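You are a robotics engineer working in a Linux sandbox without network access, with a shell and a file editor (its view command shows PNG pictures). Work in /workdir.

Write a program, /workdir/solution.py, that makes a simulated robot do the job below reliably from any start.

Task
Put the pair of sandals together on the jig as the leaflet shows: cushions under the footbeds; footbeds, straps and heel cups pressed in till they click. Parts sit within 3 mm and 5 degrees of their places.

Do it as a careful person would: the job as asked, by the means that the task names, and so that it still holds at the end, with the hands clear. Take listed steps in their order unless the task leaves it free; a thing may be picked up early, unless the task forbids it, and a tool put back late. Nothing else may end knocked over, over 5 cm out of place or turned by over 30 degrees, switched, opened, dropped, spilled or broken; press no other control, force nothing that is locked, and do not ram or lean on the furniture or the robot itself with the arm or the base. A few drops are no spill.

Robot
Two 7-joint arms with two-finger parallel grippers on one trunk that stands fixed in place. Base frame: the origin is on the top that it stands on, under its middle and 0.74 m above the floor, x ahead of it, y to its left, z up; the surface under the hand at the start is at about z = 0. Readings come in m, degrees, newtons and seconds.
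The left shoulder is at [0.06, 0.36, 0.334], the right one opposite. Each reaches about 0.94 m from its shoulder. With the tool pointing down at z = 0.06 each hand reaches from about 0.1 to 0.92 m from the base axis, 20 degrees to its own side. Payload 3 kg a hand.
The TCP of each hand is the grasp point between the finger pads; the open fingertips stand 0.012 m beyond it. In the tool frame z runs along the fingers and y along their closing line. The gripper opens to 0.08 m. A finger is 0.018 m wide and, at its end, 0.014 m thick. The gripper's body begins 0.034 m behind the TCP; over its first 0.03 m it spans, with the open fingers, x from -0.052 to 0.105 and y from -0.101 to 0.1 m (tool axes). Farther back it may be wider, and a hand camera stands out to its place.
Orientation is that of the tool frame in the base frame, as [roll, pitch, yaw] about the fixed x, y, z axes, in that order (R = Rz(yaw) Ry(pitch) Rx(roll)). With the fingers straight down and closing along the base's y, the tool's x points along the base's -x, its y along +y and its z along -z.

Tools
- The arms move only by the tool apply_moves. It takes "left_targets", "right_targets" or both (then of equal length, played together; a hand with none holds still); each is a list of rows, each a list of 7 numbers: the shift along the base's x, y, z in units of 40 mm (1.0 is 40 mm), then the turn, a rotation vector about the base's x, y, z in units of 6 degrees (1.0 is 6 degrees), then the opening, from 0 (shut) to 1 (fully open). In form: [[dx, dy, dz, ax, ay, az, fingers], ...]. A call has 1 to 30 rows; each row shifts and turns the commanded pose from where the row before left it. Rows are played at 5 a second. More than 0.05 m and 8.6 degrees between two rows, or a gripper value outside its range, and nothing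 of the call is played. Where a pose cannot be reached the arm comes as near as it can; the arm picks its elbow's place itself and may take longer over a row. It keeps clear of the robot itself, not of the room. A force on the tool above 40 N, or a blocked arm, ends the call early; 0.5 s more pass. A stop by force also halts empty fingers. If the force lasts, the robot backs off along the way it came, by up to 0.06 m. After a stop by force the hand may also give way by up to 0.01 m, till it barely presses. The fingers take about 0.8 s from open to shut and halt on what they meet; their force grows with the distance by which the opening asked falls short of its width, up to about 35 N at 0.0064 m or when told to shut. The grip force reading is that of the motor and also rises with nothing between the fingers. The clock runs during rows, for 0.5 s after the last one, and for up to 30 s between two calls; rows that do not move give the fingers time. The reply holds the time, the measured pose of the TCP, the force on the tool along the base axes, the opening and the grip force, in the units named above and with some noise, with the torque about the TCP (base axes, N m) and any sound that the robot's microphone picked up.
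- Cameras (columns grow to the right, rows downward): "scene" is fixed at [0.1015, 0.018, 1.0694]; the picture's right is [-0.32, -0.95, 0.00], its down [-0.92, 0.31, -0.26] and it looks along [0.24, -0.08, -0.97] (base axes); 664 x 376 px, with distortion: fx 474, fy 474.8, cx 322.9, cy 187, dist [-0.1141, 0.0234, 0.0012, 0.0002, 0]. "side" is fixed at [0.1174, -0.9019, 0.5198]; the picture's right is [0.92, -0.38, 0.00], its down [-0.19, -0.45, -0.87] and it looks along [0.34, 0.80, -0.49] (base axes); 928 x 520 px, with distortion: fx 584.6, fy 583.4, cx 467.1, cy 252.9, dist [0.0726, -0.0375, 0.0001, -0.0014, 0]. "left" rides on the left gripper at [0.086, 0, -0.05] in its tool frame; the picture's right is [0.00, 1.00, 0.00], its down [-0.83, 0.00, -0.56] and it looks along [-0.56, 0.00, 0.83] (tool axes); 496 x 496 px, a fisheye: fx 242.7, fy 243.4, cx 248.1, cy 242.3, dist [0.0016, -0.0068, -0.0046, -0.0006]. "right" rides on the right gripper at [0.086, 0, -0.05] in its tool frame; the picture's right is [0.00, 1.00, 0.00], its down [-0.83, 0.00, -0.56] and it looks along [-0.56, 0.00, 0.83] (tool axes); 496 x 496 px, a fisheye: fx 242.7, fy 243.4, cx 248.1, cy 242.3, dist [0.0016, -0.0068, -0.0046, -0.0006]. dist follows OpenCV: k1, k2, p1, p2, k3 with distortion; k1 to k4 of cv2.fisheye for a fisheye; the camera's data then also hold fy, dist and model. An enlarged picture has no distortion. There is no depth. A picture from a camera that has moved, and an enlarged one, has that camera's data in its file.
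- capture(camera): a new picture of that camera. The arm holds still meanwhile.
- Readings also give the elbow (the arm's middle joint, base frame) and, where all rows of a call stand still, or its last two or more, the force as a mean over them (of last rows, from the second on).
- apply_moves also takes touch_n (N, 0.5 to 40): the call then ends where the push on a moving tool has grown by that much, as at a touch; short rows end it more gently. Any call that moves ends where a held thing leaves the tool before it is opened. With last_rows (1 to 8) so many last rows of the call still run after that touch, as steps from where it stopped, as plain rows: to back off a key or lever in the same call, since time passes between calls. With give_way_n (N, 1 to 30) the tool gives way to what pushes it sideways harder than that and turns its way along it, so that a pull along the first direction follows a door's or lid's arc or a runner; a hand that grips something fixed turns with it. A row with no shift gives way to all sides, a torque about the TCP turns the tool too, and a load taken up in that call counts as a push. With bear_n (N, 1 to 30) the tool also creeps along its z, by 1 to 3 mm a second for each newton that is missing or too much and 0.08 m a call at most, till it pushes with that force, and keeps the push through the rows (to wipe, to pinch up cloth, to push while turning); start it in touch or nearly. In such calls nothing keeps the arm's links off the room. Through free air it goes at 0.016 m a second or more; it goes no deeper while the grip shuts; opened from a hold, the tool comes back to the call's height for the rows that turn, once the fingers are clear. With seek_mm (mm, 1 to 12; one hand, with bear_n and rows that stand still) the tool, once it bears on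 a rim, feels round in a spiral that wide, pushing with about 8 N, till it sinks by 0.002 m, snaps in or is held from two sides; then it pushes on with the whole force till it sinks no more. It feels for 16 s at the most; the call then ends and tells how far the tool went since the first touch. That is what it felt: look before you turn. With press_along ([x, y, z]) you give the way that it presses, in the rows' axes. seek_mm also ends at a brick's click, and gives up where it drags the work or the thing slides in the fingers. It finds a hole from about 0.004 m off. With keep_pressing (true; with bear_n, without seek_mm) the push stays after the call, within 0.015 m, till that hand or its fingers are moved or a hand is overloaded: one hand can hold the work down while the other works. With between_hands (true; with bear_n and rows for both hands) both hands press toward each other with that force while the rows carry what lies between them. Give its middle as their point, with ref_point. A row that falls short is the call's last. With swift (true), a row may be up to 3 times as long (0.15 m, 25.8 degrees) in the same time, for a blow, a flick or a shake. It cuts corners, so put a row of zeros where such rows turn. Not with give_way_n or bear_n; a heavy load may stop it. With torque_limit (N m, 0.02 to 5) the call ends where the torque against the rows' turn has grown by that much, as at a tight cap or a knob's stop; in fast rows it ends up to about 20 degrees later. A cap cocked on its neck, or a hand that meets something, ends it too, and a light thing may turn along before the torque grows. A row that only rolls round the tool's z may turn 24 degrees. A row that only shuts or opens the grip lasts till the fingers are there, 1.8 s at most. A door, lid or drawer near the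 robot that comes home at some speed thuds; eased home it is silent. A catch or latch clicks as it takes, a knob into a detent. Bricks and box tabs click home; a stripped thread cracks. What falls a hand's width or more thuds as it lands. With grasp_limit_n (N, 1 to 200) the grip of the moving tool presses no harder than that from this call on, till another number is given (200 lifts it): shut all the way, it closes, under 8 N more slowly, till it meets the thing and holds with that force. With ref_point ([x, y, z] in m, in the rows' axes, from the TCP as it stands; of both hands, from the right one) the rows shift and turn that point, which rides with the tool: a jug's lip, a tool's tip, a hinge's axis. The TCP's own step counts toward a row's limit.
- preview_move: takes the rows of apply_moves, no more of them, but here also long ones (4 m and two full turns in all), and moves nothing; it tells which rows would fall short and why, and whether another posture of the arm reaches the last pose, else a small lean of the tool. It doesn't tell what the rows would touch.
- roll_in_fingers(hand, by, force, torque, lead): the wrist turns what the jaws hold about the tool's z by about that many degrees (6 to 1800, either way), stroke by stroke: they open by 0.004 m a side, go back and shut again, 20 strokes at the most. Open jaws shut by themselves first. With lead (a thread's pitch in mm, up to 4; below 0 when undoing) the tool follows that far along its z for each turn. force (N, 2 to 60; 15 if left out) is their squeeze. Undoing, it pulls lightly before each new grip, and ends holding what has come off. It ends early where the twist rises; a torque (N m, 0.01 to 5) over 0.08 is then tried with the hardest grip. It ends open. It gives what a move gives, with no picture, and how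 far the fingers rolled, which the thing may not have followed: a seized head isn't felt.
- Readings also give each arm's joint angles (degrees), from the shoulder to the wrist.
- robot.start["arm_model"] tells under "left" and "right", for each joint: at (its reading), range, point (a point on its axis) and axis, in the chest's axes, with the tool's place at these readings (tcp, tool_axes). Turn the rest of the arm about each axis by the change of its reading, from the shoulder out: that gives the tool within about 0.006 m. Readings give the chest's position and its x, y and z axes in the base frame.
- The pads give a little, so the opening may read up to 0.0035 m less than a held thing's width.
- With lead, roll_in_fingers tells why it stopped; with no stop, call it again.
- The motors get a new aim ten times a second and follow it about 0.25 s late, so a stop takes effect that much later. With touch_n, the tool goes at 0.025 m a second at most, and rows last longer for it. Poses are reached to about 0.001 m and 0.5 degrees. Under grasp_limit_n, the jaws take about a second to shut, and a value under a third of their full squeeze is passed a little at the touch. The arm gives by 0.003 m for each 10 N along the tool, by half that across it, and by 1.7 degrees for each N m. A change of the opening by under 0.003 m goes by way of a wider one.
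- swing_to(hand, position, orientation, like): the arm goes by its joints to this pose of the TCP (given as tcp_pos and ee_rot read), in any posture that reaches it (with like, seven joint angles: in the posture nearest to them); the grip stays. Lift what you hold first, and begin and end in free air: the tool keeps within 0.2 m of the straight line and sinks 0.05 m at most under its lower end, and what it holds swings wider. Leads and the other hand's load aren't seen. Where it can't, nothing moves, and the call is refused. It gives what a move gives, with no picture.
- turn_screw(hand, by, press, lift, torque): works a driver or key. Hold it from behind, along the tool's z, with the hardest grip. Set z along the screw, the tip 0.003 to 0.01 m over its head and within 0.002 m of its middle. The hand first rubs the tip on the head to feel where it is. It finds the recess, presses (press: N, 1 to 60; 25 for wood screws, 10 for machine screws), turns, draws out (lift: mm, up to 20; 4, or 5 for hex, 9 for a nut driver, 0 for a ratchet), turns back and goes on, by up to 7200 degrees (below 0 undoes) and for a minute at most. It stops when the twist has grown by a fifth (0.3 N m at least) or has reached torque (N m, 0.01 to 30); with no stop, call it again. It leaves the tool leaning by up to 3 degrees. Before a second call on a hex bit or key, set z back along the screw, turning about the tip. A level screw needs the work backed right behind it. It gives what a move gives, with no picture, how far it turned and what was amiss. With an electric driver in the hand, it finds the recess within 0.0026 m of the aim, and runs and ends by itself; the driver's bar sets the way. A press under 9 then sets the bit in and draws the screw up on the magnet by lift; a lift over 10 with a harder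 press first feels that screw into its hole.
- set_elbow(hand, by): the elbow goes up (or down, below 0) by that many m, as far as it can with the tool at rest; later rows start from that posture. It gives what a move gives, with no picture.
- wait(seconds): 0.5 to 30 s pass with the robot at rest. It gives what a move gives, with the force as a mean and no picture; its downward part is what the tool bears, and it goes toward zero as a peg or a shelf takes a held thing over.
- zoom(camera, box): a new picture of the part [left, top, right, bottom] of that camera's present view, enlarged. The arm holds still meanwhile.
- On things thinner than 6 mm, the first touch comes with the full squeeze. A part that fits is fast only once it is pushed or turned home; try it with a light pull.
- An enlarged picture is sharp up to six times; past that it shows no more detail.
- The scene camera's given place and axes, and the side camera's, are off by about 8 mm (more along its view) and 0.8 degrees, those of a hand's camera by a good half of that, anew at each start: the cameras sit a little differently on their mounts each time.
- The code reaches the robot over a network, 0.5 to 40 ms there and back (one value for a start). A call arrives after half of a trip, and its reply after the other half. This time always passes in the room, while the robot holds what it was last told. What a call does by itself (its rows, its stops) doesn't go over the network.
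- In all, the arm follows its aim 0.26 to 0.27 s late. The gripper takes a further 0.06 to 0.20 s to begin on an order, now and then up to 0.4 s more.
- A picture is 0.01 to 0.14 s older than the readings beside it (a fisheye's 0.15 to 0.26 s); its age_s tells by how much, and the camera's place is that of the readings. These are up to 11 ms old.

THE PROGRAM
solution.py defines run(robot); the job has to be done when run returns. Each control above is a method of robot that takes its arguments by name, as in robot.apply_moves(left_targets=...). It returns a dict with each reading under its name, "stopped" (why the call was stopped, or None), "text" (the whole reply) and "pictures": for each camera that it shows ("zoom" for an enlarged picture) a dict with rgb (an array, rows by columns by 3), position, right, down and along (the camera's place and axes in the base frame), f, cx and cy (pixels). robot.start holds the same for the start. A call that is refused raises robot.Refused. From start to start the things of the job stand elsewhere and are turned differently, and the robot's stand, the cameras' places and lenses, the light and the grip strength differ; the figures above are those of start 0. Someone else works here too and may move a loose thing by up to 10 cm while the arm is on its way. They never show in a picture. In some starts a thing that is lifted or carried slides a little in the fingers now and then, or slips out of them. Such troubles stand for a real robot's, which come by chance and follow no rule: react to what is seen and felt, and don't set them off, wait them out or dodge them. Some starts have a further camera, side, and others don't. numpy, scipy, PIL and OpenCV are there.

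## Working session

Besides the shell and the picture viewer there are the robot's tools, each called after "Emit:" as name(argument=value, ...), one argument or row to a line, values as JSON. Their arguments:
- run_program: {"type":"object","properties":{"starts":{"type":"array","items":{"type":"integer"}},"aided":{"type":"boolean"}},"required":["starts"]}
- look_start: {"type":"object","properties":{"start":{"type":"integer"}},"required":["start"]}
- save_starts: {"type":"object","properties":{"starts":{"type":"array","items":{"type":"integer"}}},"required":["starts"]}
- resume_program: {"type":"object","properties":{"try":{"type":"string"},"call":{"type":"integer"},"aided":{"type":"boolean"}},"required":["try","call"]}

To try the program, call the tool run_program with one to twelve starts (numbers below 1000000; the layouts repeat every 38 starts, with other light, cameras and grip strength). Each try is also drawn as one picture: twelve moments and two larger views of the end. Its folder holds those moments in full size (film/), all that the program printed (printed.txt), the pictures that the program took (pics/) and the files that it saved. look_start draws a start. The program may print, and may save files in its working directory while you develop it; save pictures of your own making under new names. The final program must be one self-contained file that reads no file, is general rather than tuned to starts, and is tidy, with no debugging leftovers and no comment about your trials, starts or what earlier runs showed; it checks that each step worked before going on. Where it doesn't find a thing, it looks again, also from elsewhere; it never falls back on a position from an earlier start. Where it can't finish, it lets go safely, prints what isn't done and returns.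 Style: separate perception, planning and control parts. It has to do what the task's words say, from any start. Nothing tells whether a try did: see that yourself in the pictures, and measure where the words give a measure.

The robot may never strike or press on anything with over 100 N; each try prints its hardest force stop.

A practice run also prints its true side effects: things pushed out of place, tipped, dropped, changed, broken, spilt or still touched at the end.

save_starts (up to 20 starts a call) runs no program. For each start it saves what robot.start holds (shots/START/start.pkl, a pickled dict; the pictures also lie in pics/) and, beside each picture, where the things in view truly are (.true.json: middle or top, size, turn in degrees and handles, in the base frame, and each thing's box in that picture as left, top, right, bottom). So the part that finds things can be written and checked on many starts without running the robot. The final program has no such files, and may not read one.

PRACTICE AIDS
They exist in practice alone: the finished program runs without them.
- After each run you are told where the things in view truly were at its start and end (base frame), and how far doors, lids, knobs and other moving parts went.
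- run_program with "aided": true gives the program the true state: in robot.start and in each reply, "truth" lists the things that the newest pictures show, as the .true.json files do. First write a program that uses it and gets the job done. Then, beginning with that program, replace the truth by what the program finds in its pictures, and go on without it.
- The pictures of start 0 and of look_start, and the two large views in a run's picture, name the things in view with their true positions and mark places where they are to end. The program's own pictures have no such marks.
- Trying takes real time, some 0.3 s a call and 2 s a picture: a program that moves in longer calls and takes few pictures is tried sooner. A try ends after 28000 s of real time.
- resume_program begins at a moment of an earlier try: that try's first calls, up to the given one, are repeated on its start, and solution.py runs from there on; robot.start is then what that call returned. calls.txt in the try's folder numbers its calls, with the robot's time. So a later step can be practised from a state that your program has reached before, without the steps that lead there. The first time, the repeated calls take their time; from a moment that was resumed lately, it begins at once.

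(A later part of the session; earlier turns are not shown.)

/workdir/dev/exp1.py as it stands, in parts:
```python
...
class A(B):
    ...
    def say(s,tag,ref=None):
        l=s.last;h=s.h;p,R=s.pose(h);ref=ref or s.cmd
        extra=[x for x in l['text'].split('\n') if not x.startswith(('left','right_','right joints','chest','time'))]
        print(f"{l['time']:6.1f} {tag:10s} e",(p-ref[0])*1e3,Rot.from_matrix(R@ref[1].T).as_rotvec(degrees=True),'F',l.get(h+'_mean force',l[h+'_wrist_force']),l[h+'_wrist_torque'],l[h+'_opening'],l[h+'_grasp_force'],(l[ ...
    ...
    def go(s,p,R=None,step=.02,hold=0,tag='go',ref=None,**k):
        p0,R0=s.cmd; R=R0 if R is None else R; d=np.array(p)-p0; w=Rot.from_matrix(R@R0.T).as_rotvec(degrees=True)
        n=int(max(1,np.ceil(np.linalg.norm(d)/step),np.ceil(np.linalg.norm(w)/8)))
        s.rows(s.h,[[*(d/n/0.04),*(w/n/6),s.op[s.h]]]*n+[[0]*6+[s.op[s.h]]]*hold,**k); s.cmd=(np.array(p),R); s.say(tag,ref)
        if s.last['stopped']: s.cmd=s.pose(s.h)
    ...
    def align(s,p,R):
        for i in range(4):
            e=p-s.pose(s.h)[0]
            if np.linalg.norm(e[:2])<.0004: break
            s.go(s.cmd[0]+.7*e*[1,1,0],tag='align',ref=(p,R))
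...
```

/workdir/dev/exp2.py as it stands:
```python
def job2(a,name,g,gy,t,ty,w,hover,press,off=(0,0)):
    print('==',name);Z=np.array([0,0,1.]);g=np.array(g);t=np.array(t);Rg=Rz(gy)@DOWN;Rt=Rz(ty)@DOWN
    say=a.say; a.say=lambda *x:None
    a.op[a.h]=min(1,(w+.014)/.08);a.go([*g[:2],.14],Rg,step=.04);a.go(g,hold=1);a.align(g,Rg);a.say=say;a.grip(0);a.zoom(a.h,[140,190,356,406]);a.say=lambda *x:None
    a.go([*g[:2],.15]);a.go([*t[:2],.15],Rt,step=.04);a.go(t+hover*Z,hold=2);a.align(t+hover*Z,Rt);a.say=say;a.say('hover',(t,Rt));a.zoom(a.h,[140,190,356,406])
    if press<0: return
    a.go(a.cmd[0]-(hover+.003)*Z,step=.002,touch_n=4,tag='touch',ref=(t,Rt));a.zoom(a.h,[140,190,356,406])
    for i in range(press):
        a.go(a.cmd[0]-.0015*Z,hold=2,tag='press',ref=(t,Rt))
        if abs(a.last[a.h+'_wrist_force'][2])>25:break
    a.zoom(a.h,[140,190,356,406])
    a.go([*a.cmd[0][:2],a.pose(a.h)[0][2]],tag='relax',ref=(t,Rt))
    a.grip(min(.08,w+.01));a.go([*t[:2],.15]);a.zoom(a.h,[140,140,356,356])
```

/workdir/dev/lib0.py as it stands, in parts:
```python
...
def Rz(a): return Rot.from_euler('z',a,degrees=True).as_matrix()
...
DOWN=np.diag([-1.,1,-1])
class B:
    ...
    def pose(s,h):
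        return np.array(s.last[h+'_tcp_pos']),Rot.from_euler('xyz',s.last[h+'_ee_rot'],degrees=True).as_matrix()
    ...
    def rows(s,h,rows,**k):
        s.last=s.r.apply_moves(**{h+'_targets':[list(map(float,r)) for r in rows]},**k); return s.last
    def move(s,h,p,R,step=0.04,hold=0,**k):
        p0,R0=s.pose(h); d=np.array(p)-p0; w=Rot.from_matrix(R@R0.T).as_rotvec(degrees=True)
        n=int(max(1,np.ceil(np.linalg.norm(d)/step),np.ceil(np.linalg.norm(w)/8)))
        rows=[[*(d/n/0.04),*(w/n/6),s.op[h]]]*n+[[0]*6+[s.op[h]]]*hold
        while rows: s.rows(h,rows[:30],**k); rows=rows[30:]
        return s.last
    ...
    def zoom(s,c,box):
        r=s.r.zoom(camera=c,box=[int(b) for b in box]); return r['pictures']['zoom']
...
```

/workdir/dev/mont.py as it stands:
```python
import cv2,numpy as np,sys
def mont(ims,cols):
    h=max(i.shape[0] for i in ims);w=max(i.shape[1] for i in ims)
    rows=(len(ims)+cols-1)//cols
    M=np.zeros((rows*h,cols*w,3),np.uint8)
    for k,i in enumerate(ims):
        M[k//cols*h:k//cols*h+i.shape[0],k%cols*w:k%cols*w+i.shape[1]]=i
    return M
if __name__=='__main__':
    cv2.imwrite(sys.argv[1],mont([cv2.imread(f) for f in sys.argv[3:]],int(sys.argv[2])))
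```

```bash
cd /workdir; head -8 runs/011_start0/printed.txt | cut -c1-250; ls runs/011_start0/pics; python3 dev/mont.py /tmp/m.png 4 $(ls runs/011_start0/pics/*zoom.png | sed -n '1p;2p;4p;5p;6p;7p;9p;10p')
```

```text
== bed
  81.3 grip       e [0.49 0.01 0.9 ] [ 0.11 -0.09 -0.2 ] F [-0.02, 0.01, 0.39] [-0.02, 0.03, -0.04] 0.0414 34.6  []
  90.2 hover      e [-0.2  0.5 11.4] [ 0.  -0.1  0.1] F [-0.1, -0.8, -0.7] [0.01, 0.0, 0.01] 0.0415 33.9  []
  92.3 touch      e [-1.1  0.5  1.1] [ 0.  -0.1  0.1] F [0.0, 0.5, -1.2] [0.0, 0.0, 0.01] 0.0415 34.9 stopped in row 7 (left hand): the force on the tool changed by as much ['heard: snap']
  93.5 press      e [-1.   0.5  0.8] [ 0.  -0.2  0.1] F [-1.14, -1.41, 2.7] [-0.01, -0.09, 0.01] 0.0415 34.6  []
  94.6 press      e [-0.9  0.5  0.8] [ 0.  -0.2  0.1] F [-1.47, 1.39, 5.85] [0.03, -0.09, -0.04] 0.0415 34.2  []
  95.8 press      e [-0.9  0.5  0.8] [ 0.  -0.2  0.1] F [-3.3, 2.26, 11.65] [0.02, -0.06, 0.01] 0.0415 33.9  []
  96.9 press      e [-0.8  0.5  0.8] [ 0.  -0.2  0.1] F [-4.15, 0.63, 14.72] [0.09, -0.06, -0.02] 0.0415 34.3  []
079_zoom.json
079_zoom.png
089_zoom.json
089_zoom.png
098_zoom.json
098_zoom.png
101_zoom.json
101_zoom.png
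110_zoom.json
110_zoom.png
115_zoom.json
115_zoom.png
121_zoom.json
121_zoom.png
130_zoom.json
130_zoom.png
132_zoom.json
132_zoom.png
141_zoom.json
141_zoom.png
146_zoom.json
146_zoom.png
```

View /tmp/m.png

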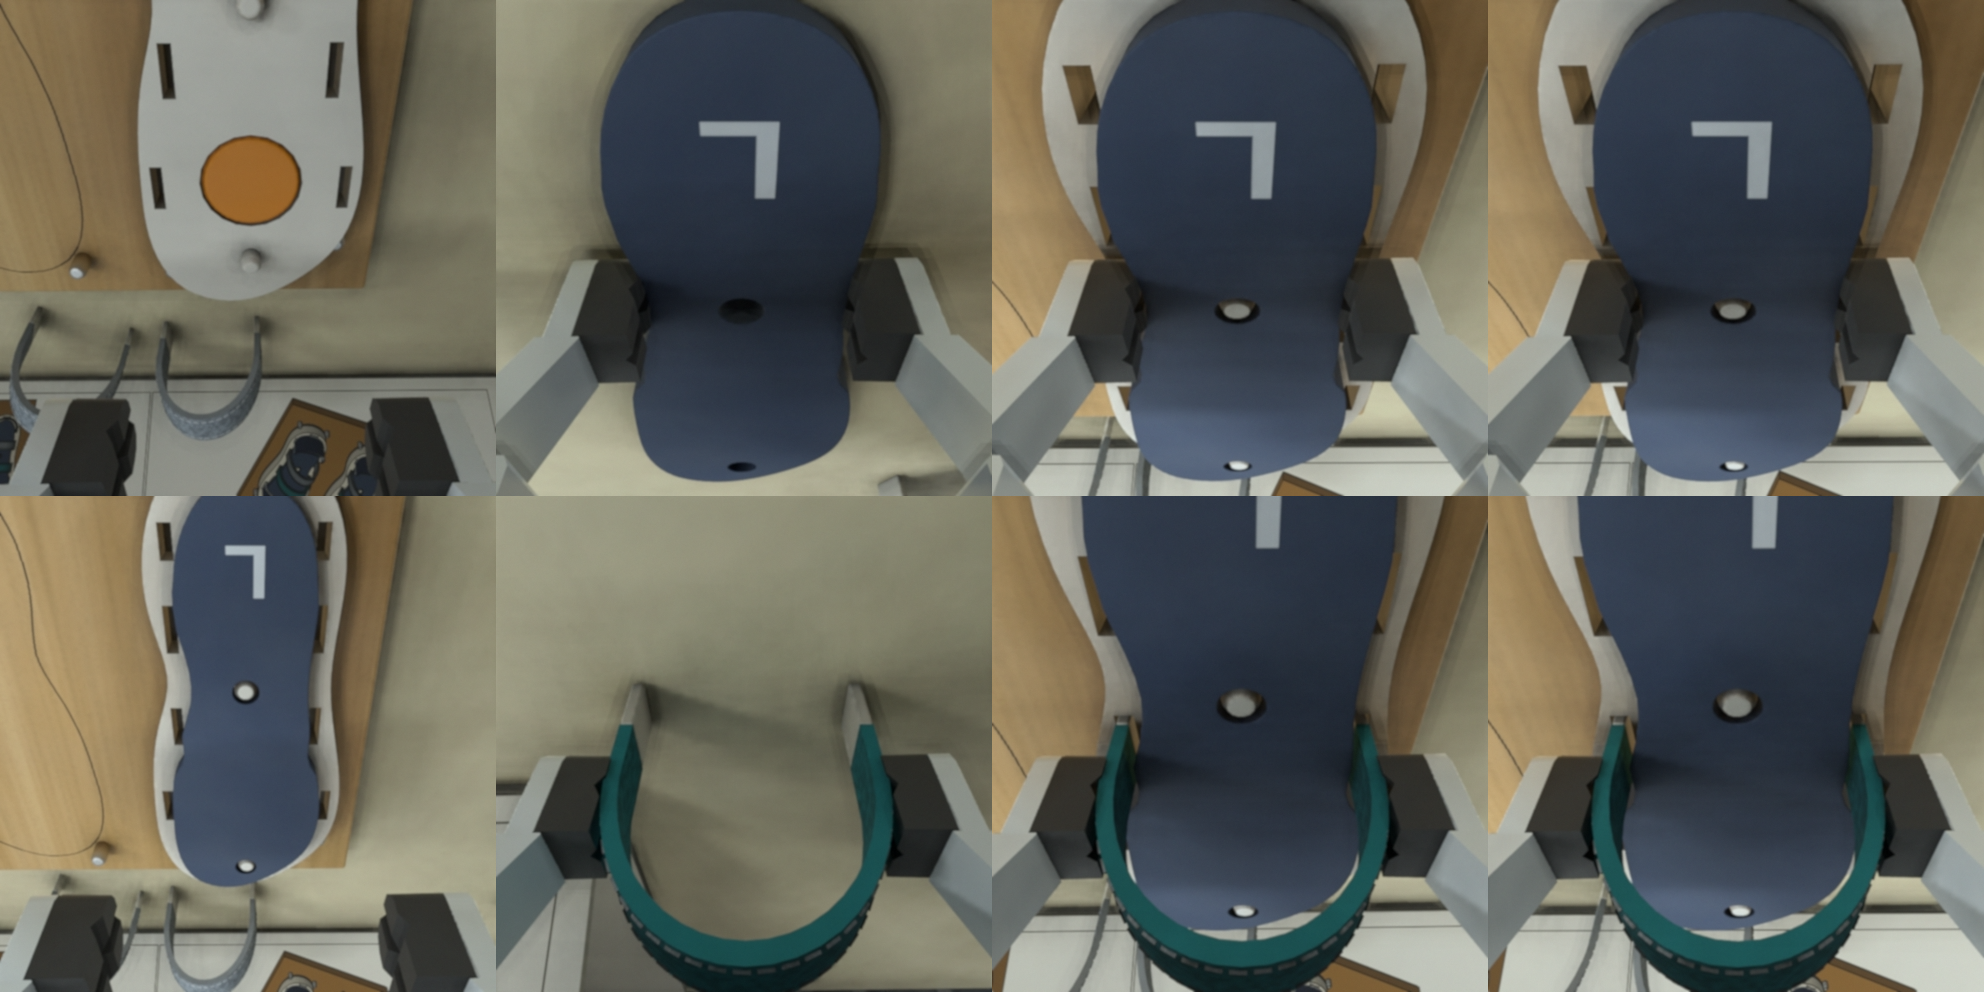

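```bash
cd /workdir; sed -n '95,112p' runs/011_start0/calls.txt | cut -c1-100
cat dev/lib0.py dev/kin0.py dev/exp1.py dev/exp2.py > solution.py; cat >> solution.py <<'EOF'
def run(robot):
    a=A(robot,'left'); a.op['left']=0
    t=np.array([.3432,-.0343,.0614]);Z=np.array([0,0,1.]);say=a.say
    for off in [(0,.8),(0,1.2),(0,1.6),(0,2.2),(0,-1.2),(0,-1.6),(0,-2.2),(1,0),(1.6,0),(2.2,0),(-1,0),(-1.6,0),(-2.2,0)]:
        a.say=lambda *x:None
        a.go([*a.cmd[0][:2],t[2]+.016]); p=t+[off[0]/1e3,off[1]/1e3,.015]; a.go(p,DOWN); a.align(p,DOWN); a.say=say
        a.say(str(off),(t,DOWN))
        a.go(a.cmd[0]-.008*Z,step=.002,tag='  down',ref=(t,DOWN),hold=2)
EOF
```

```text
95 103.7 s apply_moves
96 103.7 s zoom
97 105.7 s apply_moves
98 107.6 s apply_moves
99 108.4 s apply_moves
100 109.8 s apply_moves
101 109.9 s zoom
102 111.6 s apply_moves
103 113.6 s apply_moves
104 115.3 s apply_moves
105 116.1 s apply_moves
106 116.8 s apply_moves
107 117.6 s apply_moves
108 118.3 s apply_moves
109 118.3 s zoom
110 120.6 s apply_moves
111 120.6 s zoom
112 121.8 s apply_moves
```

Emit:
resume_program(
  try="011_start0",
  call=108,
  aided=true,
)

```text
start 0: the program ran to its end; ended at 179 s after 60 calls; force stops 0; side effects: sp instep left is still touched; picture: runs/012_start0/film.png
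truly, at the start (base frame, m): sandal jig middle [0.335, -0.09, 0.016], turned -90.0 degrees; left sandal sole middle [0.351, 0.092, 0.014], turned -1.0 degrees; heel cushion middle [0.515, 0.325, 0.005], turned -83.0 degrees; ball cushion middle [0.605, 0.22, 0.005], turned -118.0 degrees; right sandal sole middle [0.325, -0.268, 0.014], turned 0.0 degrees; heel cushion middle [0.161, -0.178, 0.005], turned 100.0 degrees; ball cushion middle [0.262, -0.463, 0.005], turned 172.0 degrees; left footbed middle [0.334, 0.223, 0.004], turned 5.0 degrees; toe strap middle [0.19, 0.181, 0.022], turned -132.0 degrees; instep strap middle [0.508, 0.158, 0.028], turned 178.0 degrees; ankle strap middle [0.499, -0.057, 0.032], turned 4.0 degrees; heel cup middle [0.448, 0.303, 0.026], turned 69.0 degrees; right footbed middle [0.267, -0.384, 0.004], turned 6.0 degrees; toe strap middle [0.44, -0.452, 0.022], turned 104.0 degrees; instep strap middle [0.541, -0.412, 0.028], turned -115.0 degrees; ankle strap middle [0.497, -0.129, 0.032], turned -19.0 degrees
truly, at the end (base frame, m): sandal jig middle [0.335, -0.09, 0.016], turned -90.0 degrees; left sandal sole middle [0.342, -0.034, 0.035], turned 0.0 degrees; heel cushion middle [0.284, -0.034, 0.036], turned -80.0 degrees; ball cushion middle [0.382, -0.034, 0.036], turned -123.0 degrees; right sandal sole middle [0.325, -0.268, 0.014], turned 0.0 degrees; heel cushion middle [0.161, -0.178, 0.005], turned 100.0 degrees; ball cushion middle [0.262, -0.463, 0.005], turned 172.0 degrees; left footbed middle [0.343, -0.034, 0.045], turned 0.0 degrees; toe strap middle [0.19, 0.181, 0.022], turned -132.0 degrees; instep strap middle [0.342, -0.035, 0.062], turned 180.0 degrees; ankle strap middle [0.499, -0.057, 0.032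], turned 4.0 degrees; heel cup middle [0.448, 0.303, 0.026], turned 69.0 degrees; right footbed middle [0.267, -0.384, 0.004], turned 6.0 degrees; toe strap middle [0.44, -0.452, 0.022], turned 104.0 degrees; instep strap middle [0.541, -0.412, 0.028], turned -115.0 degrees; ankle strap middle [0.497, -0.129, 0.032], turned -19.0 degrees
7.4] [ 0.1  0.2 -0.1] F [-1.39, -0.17, 0.13] [0.0, 0.02, 0.01] 0.0546 34.9  []
 127.4 (0, 1.6)   e [-0.3  1.5 15.6] [ 0.1  0.1 -0.1] F [0.0, 0.3, 0.2] [-0.02, 0.02, -0.02] 0.0546 35.3  []
 129.4   down     e [0.2 2.1 7.7] [ 0.   0.1 -0.2] F [-0.88, -2.35, 0.32] [-0.08, 0.02, -0.04] 0.0546 34.7  []
 130.9 (0, 2.2)   e [ 0.3  2.4 15.3] [ 0.1  0.1 -0.2] F [0.0, -1.5, 0.9] [-0.01, 0.01, 0.02] 0.0546 35.0  []
 132.8   down     e [0.3 2.2 8. ] [-0.1  0.1 -0.2] F [-0.14, -2.87, 1.82] [-0.11, -0.01, -0.04] 0.0546 35.0  []
 135.8 (0, -1.2)  e [-0.1 -1.2 15.6] [ 0.2  0.1 -0.1] F [-0.1, -0.2, -0.1] [0.04, 0.02, 0.0] 0.0546 35.5  []
 137.8   down     e [-0.9 -1.4  8.8] [ 0.3 -0.  -0.1] F [-0.1, 1.59, 2.99] [0.08, -0.03, 0.03] 0.0546 35.5  []
 140.1 (0, -1.6)  e [-0.2 -1.5 15.8] [ 0.2  0.1 -0.1] F [-0.6, 1.2, -0.4] [0.01, 0.03, 0.03] 0.0546 34.7  []
 142.0   down     e [ 1.3 -1.4 13.7] [-0. -0.  0.] F [-3.83, 4.56, 16.94] [-0.03, 0.01, 0.08] 0.0546 34.8  []
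 145.8 (0, -2.2)  e [ 0.3 -2.  15.2] [0.7 0.2 0.1] F [-1.9, 6.9, 2.6] [0.24, 0.02, 0.1] 0.0546 34.9  []
 147.7   down     e [-0.2 -2.1  8.7] [ 0.7  0.2 -0.1] F [-2.42, 7.47, 6.19] [0.33, 0.02, -0.01] 0.0546 34.8  []
 151.5 (1, 0)     e [ 0.8  0.2 15. ] [ 0.1  0.1 -0.1] F [-0.5, 0.1, 0.4] [-0.02, -0.01, 0.02] 0.0546 34.9  []
 153.4   down     e [ 1.  -0.1  7.2] [ 0.2  0.1 -0.1] F [-0.03, 0.51, 0.19] [0.0, 0.0, -0.01] 0.0546 35.7  []
 157.9 (1.6, 0)   e [ 1.2  0.2 15.8] [ 0.1  0.1 -0.1] F [0.2, -0.6, -0.2] [0.02, 0.0, -0.01] 0.0546 34.9  []
 159.9   down     e [ 1.  -0.1  6.7] [ 0.1  0.1 -0.1] F [-0.59, 0.5, 0.6] [0.02, 0.0, -0.01] 0.0546 35.0  []
 162.2 (2.2, 0)   e [ 2.5  0.1 15. ] [ 0.1  0.1 -0.1] F [0.4, 0.2, 0.4] [-0.01, 0.0, 0.01] 0.0546 34.8  []
 164.1   down     e [ 2.4 -0.3 13.7] [-0.1 -0.2 -0.1] F [-1.17, 1.58, 16.19] [-0.02, -0.07, -0.01] 0.0546 35.2  []
 165.6 (-1, 0)    e [-0.8 -0.2 15.6] [ 0.2  0.1 -0.1] F [0.0, -0.2, -0.1] [-0.03, -0.02, 0.03] 0.0546 35.5  []
 167.6   down     e [-1.6 -0.2  7. ] [ 0.1  0.1 -0.1] F [0.09, 0.03, -0.36] [-0.03, -0.01, 0.01] 0.0546 34.5  []
 172.1 (-1.6, 0)  e [-2.2 -0.5 15.1] [ 0.1  0.1 -0.1] F [-0.4, 0.9, 0.5] [-0.04, 0.05, 0.01] 0.0546 35.2  []
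 174.0   down     e [-1.8 -0.8  7.6] [ 0.2  0.1 -0.1] F [0.18, 0.65, 0.01] [0.03, 0.02, 0.01] 0.0546 34.7  []
 177.0 (-2.2, 0)  e [-1.9 -0.2 15.9] [ 0.2  0.1 -0.1] F [0.9, 0.2, -0.2] [0.03, 0.01, -0.01] 0.0546 35.1  []
 179.0   down     e [-2.1 -0.5  7.9] [ 0.1  0.1 -0.1] F [0.02, -0.09, -0.03] [-0.01, -0.04, 0.0] 0.0546 34.4  []
```

```bash
cd /workdir; head -12 runs/012_start0/printed.txt | cut -c1-150
```

```text
 119.8 (0, 0.8)   e [ 0.   0.7 14.9] [-0.1  0.1 -0.2] F [-0.6, 0.1, 0.3] [0.01, -0.04, 0.01] 0.0546 34.9  []
 121.7   down     e [0.4 1.1 7.4] [ 0.1  0.1 -0.1] F [-0.65, 0.03, 0.31] [0.01, 0.01, -0.03] 0.0546 35.2  []
 123.2 (0, 1.2)   e [ 0.2  1.1 16.4] [ 0.1  0.1 -0.1] F [-1.3, 0.5, 0.2] [-0.02, 0.0, 0.01] 0.0546 34.6  []
 125.2   down     e [0.5 0.8 7.4] [ 0.1  0.2 -0.1] F [-1.39, -0.17, 0.13] [0.0, 0.02, 0.01] 0.0546 34.9  []
 127.4 (0, 1.6)   e [-0.3  1.5 15.6] [ 0.1  0.1 -0.1] F [0.0, 0.3, 0.2] [-0.02, 0.02, -0.02] 0.0546 35.3  []
 129.4   down     e [0.2 2.1 7.7] [ 0.   0.1 -0.2] F [-0.88, -2.35, 0.32] [-0.08, 0.02, -0.04] 0.0546 34.7  []
 130.9 (0, 2.2)   e [ 0.3  2.4 15.3] [ 0.1  0.1 -0.2] F [0.0, -1.5, 0.9] [-0.01, 0.01, 0.02] 0.0546 35.0  []
 132.8   down     e [0.3 2.2 8. ] [-0.1  0.1 -0.2] F [-0.14, -2.87, 1.82] [-0.11, -0.01, -0.04] 0.0546 35.0  []
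 135.8 (0, -1.2)  e [-0.1 -1.2 15.6] [ 0.2  0.1 -0.1] F [-0.1, -0.2, -0.1] [0.04, 0.02, 0.0] 0.0546 35.5  []
 137.8   down     e [-0.9 -1.4  8.8] [ 0.3 -0.  -0.1] F [-0.1, 1.59, 2.99] [0.08, -0.03, 0.03] 0.0546 35.5  []
 140.1 (0, -1.6)  e [-0.2 -1.5 15.8] [ 0.2  0.1 -0.1] F [-0.6, 1.2, -0.4] [0.01, 0.03, 0.03] 0.0546 34.7  []
 142.0   down     e [ 1.3 -1.4 13.7] [-0. -0.  0.] F [-3.83, 4.56, 16.94] [-0.03, 0.01, 0.08] 0.0546 34.8  []
```

```bash
cd /workdir; cat dev/lib0.py dev/kin0.py dev/exp1.py dev/exp2.py > solution.py; cat >> solution.py <<'EOF'
def run(robot):
    a=A(robot,'left'); a.op['left']=0
    t=np.array([.3432,-.0343,.0614]);Z=np.array([0,0,1.]);say=a.say
    def tr():
        r=robot.zoom(camera='left',box=[140,190,356,406]); print([(x['centre'],x['yaw'],x['tilt']) for x in r['truth'] if 'instep' in x['name']][:1] if isinstance(r['truth'],list) else str(r['truth'])[:300])
    for off,mode in [((3,0),'seek'),((0,1.8),'give'),((-3,-1),'seek'),((0,-1.8),'give'),((0,0),'bear')]:
        a.say=lambda *x:None
        a.go([*a.cmd[0][:2],t[2]+.018]); say('up'); p=t+[off[0]/1e3,off[1]/1e3,.016]; a.go(p,DOWN); a.align(p,DOWN); a.say=say
        a.say(str(off),(t,DOWN)); tr()
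        if mode=='seek':
            a.go(a.cmd[0]-.008*Z,step=.002,tag='  touch',ref=(t,DOWN),touch_n=3)
            a.rows('left',[[0]*7]*3,bear_n=12,seek_mm=4); a.say('  seek',(t,DOWN)); print(a.last['stopped']); a.cmd=a.pose('left')
        if mode=='give':
            a.go(a.cmd[0]-.018*Z,step=.002,tag='  give',ref=(t,DOWN),touch_n=10,give_way_n=1.5); a.cmd=a.pose('left')
        if mode=='bear':
            a.rows('left',[[0]*7]*10,bear_n=12,give_way_n=1.5); a.say('  bear',(t,DOWN)); a.cmd=a.pose('left')
EOF
```

```text
(no output)
```

Emit:
resume_program(
  try="011_start0",
  call=108,
  aided=true,
)

```text
start 0: the program ran to its end; ended at 154 s after 32 calls; force stops 0; side effects: sp instep left is still touched; picture: runs/013_start0/film.png
truly, at the start (base frame, m): sandal jig middle [0.335, -0.09, 0.016], turned -90.0 degrees; left sandal sole middle [0.351, 0.092, 0.014], turned -1.0 degrees; heel cushion middle [0.515, 0.325, 0.005], turned -83.0 degrees; ball cushion middle [0.605, 0.22, 0.005], turned -118.0 degrees; right sandal sole middle [0.325, -0.268, 0.014], turned 0.0 degrees; heel cushion middle [0.161, -0.178, 0.005], turned 100.0 degrees; ball cushion middle [0.262, -0.463, 0.005], turned 172.0 degrees; left footbed middle [0.334, 0.223, 0.004], turned 5.0 degrees; toe strap middle [0.19, 0.181, 0.022], turned -132.0 degrees; instep strap middle [0.508, 0.158, 0.028], turned 178.0 degrees; ankle strap middle [0.499, -0.057, 0.032], turned 4.0 degrees; heel cup middle [0.448, 0.303, 0.026], turned 69.0 degrees; right footbed middle [0.267, -0.384, 0.004], turned 6.0 degrees; toe strap middle [0.44, -0.452, 0.022], turned 104.0 degrees; instep strap middle [0.541, -0.412, 0.028], turned -115.0 degrees; ankle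 strap middle [0.497, -0.129, 0.032], turned -19.0 degrees
truly, at the end (base frame, m): sandal jig middle [0.335, -0.09, 0.016], turned -90.0 degrees; left sandal sole middle [0.344, -0.035, 0.035], turned 0.0 degrees; right sandal sole middle [0.325, -0.268, 0.014], turned 0.0 degrees; heel cushion middle [0.161, -0.178, 0.005], turned 100.0 degrees; ball cushion middle [0.262, -0.463, 0.005], turned 172.0 degrees; left footbed middle [0.345, -0.035, 0.045], turned 0.0 degrees; toe strap middle [0.19, 0.181, 0.022], turned -132.0 degrees; instep strap middle [0.344, -0.034, 0.058], turned -180.0 degrees; ankle strap middle [0.499, -0.057, 0.032], turned 4.0 degrees; heel cup middle [0.448, 0.303, 0.026], turned 69.0 degrees; right footbed middle [0.267, -0.384, 0.004], turned 6.0 degrees; toe strap middle [0.44, -0.452, 0.022], turned 104.0 degrees; instep strap middle [0.541, -0.412, 0.028], turned -115.0 degrees; ankle strap middle [0.497, -0.129, 0.032], turned -19.0 degrees; heel cup middle [0.465, -0.3, 0.026], turned 141.0 degrees; leaflet middle [0.634, -0.095, 0.133], turned -90.0 degrees
d in row 3 (left hand): the force on the tool changed by as much []
 126.2   seek     e [-0.5  1.4  3.2] [-0.2  0.  -0.1] F [-1.17, 1.14, 6.99] [0.01, 0.04, -0.06] 0.0546 35.3 stopped in row 3 (left hand): it sank and bears again, or is held from ['the left tool went since the first touch: [-0.0037, 0.0008, -0.0109]', 'heard: snap']
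stopped in row 3 (left hand): it sank and bears again, or is held from two sides; the commanded pose is now the measured one
 126.9 up         e [-0.5  0.3  0.1] [ 0.1 -0.   0.1] F [0.9, 0.0, -1.4] [0.0, -0.01, 0.01] 0.0546 34.7  []
 129.9 (0, 1.8)   e [ 0.3  2.  15.2] [-0.2 -0.   0. ] F [0.3, -0.7, -1.8] [0.01, -0.01, 0.01] 0.0546 34.9  []
[([0.344, -0.032, 0.07], -180.0, 0)]
 132.3   give     e [-0.2  1.   3. ] [-0.2  0.  -0.1] F [-0.6, -0.3, 0.5] [0.01, 0.03, 0.01] 0.0546 35.5 stopped in row 9 (left hand): the force on the tool changed by as much []
 133.0 up         e [-0.8 -0.6 -0.3] [ 0.1 -0.   0.1] F [0.2, -0.7, -0.9] [0.01, 0.04, 0.03] 0.0546 35.2  []
 134.5 (-3, -1)   e [-3.  -0.8 16.2] [-0.2 -0.   0. ] F [-0.4, 0.1, -0.5] [0.0, -0.03, -0.04] 0.0546 35.3  []
[([0.341, -0.035, 0.071], -180.0, 0)]
 135.9   touch    e [-1.9 -1.2 13.7] [-0.2  0.1  0. ] F [-0.4, 0.7, -0.6] [0.0, 0.03, 0.02] 0.0546 35.0 stopped in row 4 (left hand): the force on the tool changed by as much []
 142.8   seek     e [-0.8  1.2  2.9] [-0.1 -0.8 -0.3] F [-0.08, 0.32, 6.3] [-0.05, -0.02, -0.03] 0.0546 35.0 stopped in row 3 (left hand): it sank and bears again, or is held from ['the left tool went since the first touch: [0.0004, 0.0025, -0.0087]']
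stopped in row 3 (left hand): it sank and bears again, or is held from two sides; the commanded pose is now the measured one
 143.6 up         e [0.5 0.  0.5] [ 0.1 -0.   0. ] F [0.4, -0.1, -0.2] [0.02, 0.0, 0.01] 0.0546 34.7  []
 146.0 (0, -1.8)  e [-0.1 -1.8 16.4] [ 0.2 -0.1  0.2] F [0.1, 0.3, -1.5] [0.0, -0.01, -0.01] 0.0546 35.4  []
[([0.344, -0.036, 0.071], -180.0, 1)]
 147.4   give     e [-0.7 -1.6 13. ] [ 0.1 -0.4  0.2] F [-1.5, 0.6, 1.7] [-0.05, 0.0, -0.02] 0.0546 34.7 stopped in row 5 (left hand): the force on the tool changed by as much []
 148.1 up         e [ 0.4 -0.4 -0.4] [-0.1 -0.  -0. ] F [0.1, 0.0, -0.7] [0.02, 0.01, 0.02] 0.0546 35.1  []
 151.9 (0, 0)     e [ 1.   0.  16.5] [0.2 0.  0.2] F [0.3, 0.2, -1.2] [0.01, -0.02, -0.04] 0.0546 35.1  []
[([0.345, -0.034, 0.071], -180.0, 1)]
 154.5   bear     e [ 0.6 -0.3  3.1] [-0.1 -0.4  0.3] F [-1.71, 1.0, 7.21] [0.05, 0.05, 0.03] 0.0546 35.2  []
```

```bash
cd /workdir; cat runs/013_start0/printed.txt | cut -c1-350
```

```text
 119.0 up         e [ 0.3 -0.1  0. ] [0. 0. 0.] F [0.7, -1.1, -0.1] [-0.02, 0.0, -0.03] 0.0546 35.2  []
 119.9 (3, 0)     e [ 3.1  0.1 16.2] [0.3 0.  0.2] F [0.1, -0.4, 0.2] [0.05, 0.0, 0.03] 0.0546 35.0  []
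[([0.347, -0.034, 0.071], -180.0, 0)]
 121.0   touch    e [ 3.2  0.5 14.3] [0.3 0.  0.2] F [-0.4, 0.0, 1.1] [0.0, 0.03, -0.01] 0.0546 34.9 stopped in row 3 (left hand): the force on the tool changed by as much []
 126.2   seek     e [-0.5  1.4  3.2] [-0.2  0.  -0.1] F [-1.17, 1.14, 6.99] [0.01, 0.04, -0.06] 0.0546 35.3 stopped in row 3 (left hand): it sank and bears again, or is held from ['the left tool went since the first touch: [-0.0037, 0.0008, -0.0109]', 'heard: snap']
stopped in row 3 (left hand): it sank and bears again, or is held from two sides; the commanded pose is now the measured one
 126.9 up         e [-0.5  0.3  0.1] [ 0.1 -0.   0.1] F [0.9, 0.0, -1.4] [0.0, -0.01, 0.01] 0.0546 34.7  []
 129.9 (0, 1.8)   e [ 0.3  2.  15.2] [-0.2 -0.   0. ] F [0.3, -0.7, -1.8] [0.01, -0.01, 0.01] 0.0546 34.9  []
[([0.344, -0.032, 0.07], -180.0, 0)]
 132.3   give     e [-0.2  1.   3. ] [-0.2  0.  -0.1] F [-0.6, -0.3, 0.5] [0.01, 0.03, 0.01] 0.0546 35.5 stopped in row 9 (left hand): the force on the tool changed by as much []
 133.0 up         e [-0.8 -0.6 -0.3] [ 0.1 -0.   0.1] F [0.2, -0.7, -0.9] [0.01, 0.04, 0.03] 0.0546 35.2  []
 134.5 (-3, -1)   e [-3.  -0.8 16.2] [-0.2 -0.   0. ] F [-0.4, 0.1, -0.5] [0.0, -0.03, -0.04] 0.0546 35.3  []
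[([0.341, -0.035, 0.071], -180.0, 0)]
 135.9   touch    e [-1.9 -1.2 13.7] [-0.2  0.1  0. ] F [-0.4, 0.7, -0.6] [0.0, 0.03, 0.02] 0.0546 35.0 stopped in row 4 (left hand): the force on the tool changed by as much []
 142.8   seek     e [-0.8  1.2  2.9] [-0.1 -0.8 -0.3] F [-0.08, 0.32, 6.3] [-0.05, -0.02, -0.03] 0.0546 35.0 stopped in row 3 (left hand): it sank and bears again, or is held from ['the left tool went since the first touch: [0.0004, 0.0025, -0.0087]']
stopped in row 3 (left hand): it sank and bears again, or is held from two sides; the commanded pose is now the measured one
 143.6 up         e [0.5 0.  0.5] [ 0.1 -0.   0. ] F [0.4, -0.1, -0.2] [0.02, 0.0, 0.01] 0.0546 34.7  []
 146.0 (0, -1.8)  e [-0.1 -1.8 16.4] [ 0.2 -0.1  0.2] F [0.1, 0.3, -1.5] [0.0, -0.01, -0.01] 0.0546 35.4  []
[([0.344, -0.036, 0.071], -180.0, 1)]
 147.4   give     e [-0.7 -1.6 13. ] [ 0.1 -0.4  0.2] F [-1.5, 0.6, 1.7] [-0.05, 0.0, -0.02] 0.0546 34.7 stopped in row 5 (left hand): the force on the tool changed by as much []
 148.1 up         e [ 0.4 -0.4 -0.4] [-0.1 -0.  -0. ] F [0.1, 0.0, -0.7] [0.02, 0.01, 0.02] 0.0546 35.1  []
 151.9 (0, 0)     e [ 1.   0.  16.5] [0.2 0.  0.2] F [0.3, 0.2, -1.2] [0.01, -0.02, -0.04] 0.0546 35.1  []
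[([0.345, -0.034, 0.071], -180.0, 1)]
 154.5   bear     e [ 0.6 -0.3  3.1] [-0.1 -0.4  0.3] F [-1.71, 1.0, 7.21] [0.05, 0.05, 0.03] 0.0546 35.2  []
```

```bash
cd /workdir; cat dev/lib0.py dev/kin0.py dev/exp1.py dev/exp2.py > solution.py; cat >> solution.py <<'EOF'
def run(robot):
    a=A(robot,'left'); a.op['left']=0
    t=np.array([.3432,-.0343,.0614]);Z=np.array([0,0,1.]);say=a.say
    def tr():
        r=robot.zoom(camera='left',box=[140,190,356,406]); print([(x['name'],x['centre'],x['yaw'],x['tilt']) for x in r['truth'] if abs(x['centre'][1]+.034)<.01 and x['centre'][0]<.45])
    a.go(t+.004*Z,step=.002,ref=(t,DOWN))
    for i in range(10):
        a.go(a.cmd[0]-.001*Z,hold=2,ref=(t,DOWN))
    tr()
    for i in range(14):
        a.go(a.cmd[0]+.001*Z,hold=2,ref=(t,DOWN),tag='up')
        if i>7 and i%2: tr()
EOF
```

```text
(no output)
```

Emit:
resume_program(
  try="011_start0",
  call=108,
  aided=true,
)

```text
start 0: the program ran to its end; ended at 148 s after 29 calls; force stops 0; side effects: sp instep left is still touched; picture: runs/014_start0/film.png
truly, at the start (base frame, m): sandal jig middle [0.335, -0.09, 0.016], turned -90.0 degrees; left sandal sole middle [0.351, 0.092, 0.014], turned -1.0 degrees; heel cushion middle [0.515, 0.325, 0.005], turned -83.0 degrees; ball cushion middle [0.605, 0.22, 0.005], turned -118.0 degrees; right sandal sole middle [0.325, -0.268, 0.014], turned 0.0 degrees; heel cushion middle [0.161, -0.178, 0.005], turned 100.0 degrees; ball cushion middle [0.262, -0.463, 0.005], turned 172.0 degrees; left footbed middle [0.334, 0.223, 0.004], turned 5.0 degrees; toe strap middle [0.19, 0.181, 0.022], turned -132.0 degrees; instep strap middle [0.508, 0.158, 0.028], turned 178.0 degrees; ankle strap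 middle [0.499, -0.057, 0.032], turned 4.0 degrees; heel cup middle [0.448, 0.303, 0.026], turned 69.0 degrees; right footbed middle [0.267, -0.384, 0.004], turned 6.0 degrees; toe strap middle [0.44, -0.452, 0.022], turned 104.0 degrees; instep strap middle [0.541, -0.412, 0.028], turned -115.0 degrees; ankle strap middle [0.497, -0.129, 0.032], turned -19.0 degrees
truly, at the end (base frame, m): sandal jig middle [0.335, -0.09, 0.016], turned -90.0 degrees; left sandal sole middle [0.343, -0.034, 0.04], turned 0.0 degrees; right sandal sole middle [0.325, -0.268, 0.014], turned 0.0 degrees; heel cushion middle [0.161, -0.178, 0.005], turned 100.0 degrees; ball cushion middle [0.262, -0.463, 0.005], turned 172.0 degrees; left footbed middle [0.344, -0.034, 0.05], turned 0.0 degrees; toe strap middle [0.19, 0.181, 0.022], turned -132.0 degrees; instep strap middle [0.343, -0.034, 0.062], turned 180.0 degrees; ankle strap middle [0.499, -0.057, 0.032], turned 4.0 degrees; heel cup middle [0.448, 0.303, 0.026], turned 69.0 degrees; right footbed middle [0.267, -0.384, 0.004], turned 6.0 degrees; toe strap middle [0.44, -0.452, 0.022], turned 104.0 degrees; instep strap middle [0.541, -0.412, 0.028], turned -115.0 degrees; ankle strap middle [0.497, -0.129, 0.032], turned -19.0 degrees; heel cup middle [0.465, -0.3, 0.026], turned 141.0 degrees; leaflet middle [0.634, -0.095, 0.133], turned -90.0 degrees
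-0.3  3.1] [-0.1  0.1 -0.1] F [-5.52, 4.26, 20.63] [0.08, 0.08, 0.07] 0.0546 35.1  []
 130.6 go         e [ 0.2 -0.3  3.1] [-0.1  0.1 -0.1] F [-6.21, 4.7, 23.59] [0.06, 0.07, 0.04] 0.0546 34.3  []
 131.7 go         e [ 0.2 -0.3  3.1] [-0.2  0.1 -0.1] F [-4.06, 3.79, 25.86] [0.11, 0.12, 0.06] 0.0546 35.3  []
[('left sandal sole', [0.344, -0.035, 0.035], 0.0, 0), ('left footbed', [0.345, -0.035, 0.045], 0.0, 0), ('instep strap', [0.344, -0.034, 0.058], -180.0, 0)]
 132.9 up         e [ 0.3 -0.4  3.1] [-0.1  0.1 -0.1] F [-6.17, 4.74, 24.03] [0.09, 0.07, 0.1] 0.0546 34.4  []
 134.1 up         e [ 0.3 -0.4  3.1] [-0.1  0.1  0. ] F [-5.56, 4.04, 20.74] [0.06, 0.02, 0.07] 0.0546 35.2  []
 135.2 up         e [ 0.3 -0.4  3.1] [-0.2  0.  -0. ] F [-1.16, 1.45, 14.2] [0.02, 0.04, 0.09] 0.0546 35.0  []
 136.4 up         e [ 0.3 -0.4  3.1] [-0.2  0.  -0. ] F [-1.16, 1.78, 14.07] [0.04, 0.05, 0.06] 0.0546 34.9  []
 137.5 up         e [ 0.3 -0.3  3.1] [-0.2  0.  -0.1] F [-0.86, -1.66, 10.72] [0.05, 0.03, 0.08] 0.0546 35.6  []
 138.7 up         e [ 0.3 -0.3  3.1] [-0.2  0.1 -0.1] F [-2.7, -0.93, 8.74] [0.01, 0.01, 0.09] 0.0546 34.9  []
 139.8 up         e [ 0.3 -0.3  3.1] [-0.2  0.  -0.1] F [1.42, -0.41, 5.19] [-0.02, -0.02, 0.08] 0.0546 34.9  []
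 141.0 up         e [ 0.2 -0.2  3.1] [-0.2  0.  -0.1] F [2.08, -1.18, 2.77] [0.01, -0.04, 0.05] 0.0546 35.4  []
 142.1 up         e [-0.6  0.4  3.1] [-0.1  0.1 -0.2] F [0.58, 0.4, 0.61] [0.01, -0.03, -0.01] 0.0546 35.1  []
 143.3 up         e [-0.6  0.4  3.8] [-0.1  0.1 -0.2] F [0.22, -0.27, -0.81] [0.0, -0.02, -0.03] 0.0546 35.0  []
[('left sandal sole', [0.343, -0.034, 0.036], 0.0, 0), ('left footbed', [0.344, -0.034, 0.046], 0.0, 0), ('instep strap', [0.343, -0.034, 0.058], 180.0, 0)]
 144.5 up         e [-0.5  0.4  4.9] [-0.1  0.1 -0.2] F [0.03, -0.03, -0.8] [-0.02, -0.01, -0.03] 0.0546 35.2  []
 145.6 up         e [-0.6  0.5  6.2] [-0.1  0.1 -0.2] F [0.22, 0.15, -0.82] [0.03, 0.01, 0.0] 0.0546 34.9  []
[('left sandal sole', [0.343, -0.034, 0.038], 0.0, 0), ('left footbed', [0.344, -0.034, 0.048], 0.0, 0), ('instep strap', [0.343, -0.034, 0.061], 180.0, 0)]
 146.8 up         e [-0.6  0.2  6.8] [-0.1  0.1 -0.2] F [0.01, -0.23, -0.79] [0.01, 0.0, -0.01] 0.0546 34.8  []
 147.9 up         e [-0.7  0.3  7.6] [-0.1  0.1 -0.2] F [-0.1, 0.1, -0.84] [-0.06, 0.0, 0.0] 0.0546 34.8  []
[('left sandal sole', [0.343, -0.034, 0.04], 0.0, 0), ('left footbed', [0.344, -0.034, 0.05], 0.0, 0), ('instep strap', [0.343, -0.034, 0.062], 180.0, 0)]
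```

```bash
cd /workdir; head -14 runs/014_start0/printed.txt | cut -c1-350
```

```text
 120.2 go         e [ 0.7 -0.3  4.3] [-0.1  0.1 -0.2] F [0.4, -0.8, 0.9] [-0.01, 0.0, -0.03] 0.0546 35.2  []
 121.4 go         e [ 0.1 -0.2  3.2] [-0.1  0.1 -0.2] F [-1.82, 0.95, 3.52] [-0.01, 0.0, 0.03] 0.0546 35.0  ['heard: snap']
 122.5 go         e [ 0.1 -0.2  3.2] [-0.1  0.1 -0.2] F [-0.76, 0.58, 3.05] [0.0, 0.0, 0.03] 0.0546 35.0  []
 123.7 go         e [ 0.1 -0.3  3.1] [-0.1  0.1 -0.2] F [-1.6, 0.91, 6.27] [0.01, 0.03, 0.02] 0.0546 35.3  []
 124.8 go         e [ 0.1 -0.3  3.1] [-0.1  0.1 -0.2] F [-2.55, 1.79, 9.19] [-0.01, 0.01, 0.02] 0.0546 34.9  []
 126.0 go         e [ 0.1 -0.3  3.1] [-0.1  0.1 -0.2] F [-3.0, 2.15, 12.08] [0.02, 0.04, -0.01] 0.0546 35.3  []
 127.1 go         e [ 0.1 -0.3  3.1] [-0.1  0.1 -0.2] F [-4.19, 2.69, 15.01] [0.03, 0.08, 0.04] 0.0546 34.8  []
 128.3 go         e [ 0.2 -0.3  3.1] [-0.1  0.1 -0.1] F [-4.32, 3.46, 18.0] [0.06, 0.04, 0.01] 0.0546 34.8  []
 129.4 go         e [ 0.2 -0.3  3.1] [-0.1  0.1 -0.1] F [-5.52, 4.26, 20.63] [0.08, 0.08, 0.07] 0.0546 35.1  []
 130.6 go         e [ 0.2 -0.3  3.1] [-0.1  0.1 -0.1] F [-6.21, 4.7, 23.59] [0.06, 0.07, 0.04] 0.0546 34.3  []
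 131.7 go         e [ 0.2 -0.3  3.1] [-0.2  0.1 -0.1] F [-4.06, 3.79, 25.86] [0.11, 0.12, 0.06] 0.0546 35.3  []
[('left sandal sole', [0.344, -0.035, 0.035], 0.0, 0), ('left footbed', [0.345, -0.035, 0.045], 0.0, 0), ('instep strap', [0.344, -0.034, 0.058], -180.0, 0)]
 132.9 up         e [ 0.3 -0.4  3.1] [-0.1  0.1 -0.1] F [-6.17, 4.74, 24.03] [0.09, 0.07, 0.1] 0.0546 34.4  []
 134.1 up         e [ 0.3 -0.4  3.1] [-0.1  0.1  0. ] F [-5.56, 4.04, 20.74] [0.06, 0.02, 0.07] 0.0546 35.2  []
```

```bash
cd /workdir; cat dev/lib0.py dev/kin0.py dev/exp1.py dev/exp2.py > solution.py; cat >> solution.py <<'EOF'
def run(robot):
    a=A(robot,'right'); a.move('left',[0.4,0.5,0.35],DOWN)
    def go(p,yaw=0):
        a.say=lambda *x:None
        t=a.last['time']; p0,R0=a.cmd; R=Rz(yaw)@DOWN; t0=time.time()
        pv=robot.preview_move(right_targets=[[*((np.array(p)-p0)/.04),*(Rot.from_matrix(R@R0.T).as_rotvec(degrees=True)/6),1]]); t1=time.time()-t0
        a.go(p,R,step=.04); l=a.last
        print(p,yaw,f"{l['time']-t:.1f}s",(a.pose('right')[0]-p)*1e3,l['right_joint angles'],l['right_elbow'],l['stopped'],pv['text'][:150] if pv.get('right hand would fall short') else '',round(t1,2))
        a.cmd=a.pose('right') if l['stopped'] else a.cmd
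    for p,y in [([.4,-.3,.11],0),([.33,-.3,.11],0),([.28,-.3,.11],0),([.24,-.3,.11],0),([.2,-.3,.11],0),([.2,-.3,.06],0),([.2,-.3,.18],0),([.2,-.42,.11],0),([.2,-.42,.11],90),([.2,-.42,.11],0),([.1,-.5,.11],0),([.3,-.45,.11],0),([.45,-.3,.15],0),([.3,-.1,.15],0),([.45,-.3,.15],0)]:
        go(p,y)
EOF
python3 - <<'EOF'
import cv2,sys; sys.path.insert(0,'/workdir/dev')
from mont import mont
ims=[cv2.resize(cv2.imread(f'/workdir/shots/{s}/pics/000_side.png'),(400,224),interpolation=cv2.INTER_AREA) for s in range(1,38,2)]
cv2.imwrite('/tmp/m.png',mont(ims,4))
EOF
```

```text
(no output)
```

Emit:
run_program(
  starts=[0],
  aided=true,
)

```text
start 0: the program ran to its end; ended at 19 s after 31 calls; force stops 0; side effects: none; picture: runs/015_start0/film.png
truly, at the start (base frame, m): sandal jig middle [0.335, -0.09, 0.016], turned -90.0 degrees; left sandal sole middle [0.351, 0.092, 0.014], turned -1.0 degrees; heel cushion middle [0.515, 0.325, 0.005], turned -83.0 degrees; ball cushion middle [0.605, 0.22, 0.005], turned -118.0 degrees; right sandal sole middle [0.325, -0.268, 0.014], turned 0.0 degrees; heel cushion middle [0.161, -0.178, 0.005], turned 100.0 degrees; ball cushion middle [0.262, -0.463, 0.005], turned 172.0 degrees; left footbed middle [0.334, 0.223, 0.004], turned 5.0 degrees; toe strap middle [0.19, 0.181, 0.022], turned -132.0 degrees; instep strap middle [0.508, 0.158, 0.028], turned 178.0 degrees; ankle strap middle [0.499, -0.057, 0.032], turned 4.0 degrees; heel cup middle [0.448, 0.303, 0.026], turned 69.0 degrees; right footbed middle [0.267, -0.384, 0.004], turned 6.0 degrees; toe strap middle [0.44, -0.452, 0.022], turned 104.0 degrees; instep strap middle [0.541, -0.412, 0.028], turned -115.0 degrees; ankle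 strap middle [0.497, -0.129, 0.032], turned -19.0 degrees
truly, at the end (base frame, m): sandal jig middle [0.335, -0.09, 0.016], turned -90.0 degrees; left sandal sole middle [0.351, 0.092, 0.014], turned -1.0 degrees; heel cushion middle [0.515, 0.325, 0.005], turned -83.0 degrees; ball cushion middle [0.605, 0.22, 0.005], turned -118.0 degrees; right sandal sole middle [0.325, -0.268, 0.014], turned 0.0 degrees; heel cushion middle [0.161, -0.178, 0.005], turned 100.0 degrees; ball cushion middle [0.262, -0.463, 0.005], turned 172.0 degrees; left footbed middle [0.334, 0.223, 0.004], turned 5.0 degrees; toe strap middle [0.19, 0.181, 0.022], turned -132.0 degrees; instep strap middle [0.508, 0.158, 0.028], turned 178.0 degrees; ankle strap middle [0.499, -0.057, 0.032], turned 4.0 degrees; heel cup middle [0.448, 0.303, 0.026], turned 69.0 degrees; right footbed middle [0.267, -0.384, 0.004], turned 6.0 degrees; toe strap middle [0.44, -0.452, 0.022], turned 104.0 degrees; instep strap middle [0.541, -0.412, 0.028], turned -115.0 degrees; ankle strap middle [0.497, -0.129, 0.032], turned -19.0 degrees
[111.    2.1 -66. ] [-42.5, -76.5, 90.0, 173.9, 88.5, 76.5, -36.3] [-0.1107, -0.0895, 0.4084] None right hand would fall short: row 1 (row 1: the arm would meet the robot's body; short by 0.094 m and 0.0 degrees; another posture of the arm reaches t 0.11
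[0.2, -0.42, 0.11] 0 0.8s [112.3 111.3  -3.4] [-45.3, -75.7, 91.7, 173.8, 90.2, 75.6, -39.0] [-0.0981, -0.083, 0.412] None right hand would fall short: row 1 (row 1: the arm would meet the robot's body; short by 0.126 m and 0.0 degrees; another posture of the arm reaches t 0.11
[0.2, -0.42, 0.11] 90 1.4s [112.5 110.4  -4. ] [-45.7, -75.5, 92.0, 173.8, 90.3, 75.5, -60.0] [-0.0956, -0.082, 0.4094] None right hand would fall short: row 1 (row 1: the arm would meet the robot's body; short by 0.0 m and 61.0 degrees; another posture of the arm reaches th 0.2
[0.2, -0.42, 0.11] 0 0.8s [112.4 110.3  -4. ] [-45.7, -75.5, 92.0, 173.8, 90.3, 75.5, -59.9] [-0.0956, -0.082, 0.4094] None right hand would fall short: row 1 (row 1: the arm would meet the robot's body; short by 0.0 m and 90.0 degrees; another posture of the arm reaches th 0.55
[0.1, -0.5, 0.11] 0 0.7s [212.5 190.4  -4. ] [-45.7, -75.6, 92.0, 173.8, 90.3, 75.5, -59.9] [-0.0956, -0.082, 0.4094] None right hand would fall short: row 1 (row 1: joint 4 at its end (1 is at the shoulder); short by 0.128 m and 0.0 degrees; no clear posture reaches the l 0.09
[0.3, -0.45, 0.11] 0 0.8s [ 12.5 140.4  -4. ] [-45.7, -75.5, 92.0, 173.8, 90.3, 75.5, -59.9] [-0.0956, -0.082, 0.4094] None right hand would fall short: row 1 (row 1: the arm would meet the robot's body; short by 0.206 m and 0.0 degrees; another posture of the arm reaches t 0.13
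[0.45, -0.3, 0.15] 0 0.8s [-137.6   -9.6  -44. ] [-45.7, -75.5, 92.0, 173.8, 90.3, 75.5, -59.9] [-0.0956, -0.082, 0.4094] None right hand would fall short: row 1 (row 1: the arm would meet the robot's body; short by 0.216 m and 0.0 degrees; another posture of the arm reaches t 0.14
[0.3, -0.1, 0.15] 0 0.7s [  11.3 -206.2  -44.3] [-44.8, -75.4, 91.9, 173.8, 90.3, 75.4, -59.1] [-0.099, -0.0869, 0.4091] None right hand would fall short: row 1 (row 1: joint 4 at its end (1 is at the shoulder); short by 0.247 m and 0.0 degrees; another posture of the arm rea 0.1
[0.45, -0.3, 0.15] 0 0.8s [-138.    -7.9  -44.1] [-45.3, -75.4, 91.9, 173.8, 90.3, 75.4, -59.4] [-0.0962, -0.084, 0.4117] None right hand would fall short: row 1 (row 1: the arm would meet the robot's body; short by 0.247 m and 0.0 degrees; another posture of the arm reaches t 0.16
```

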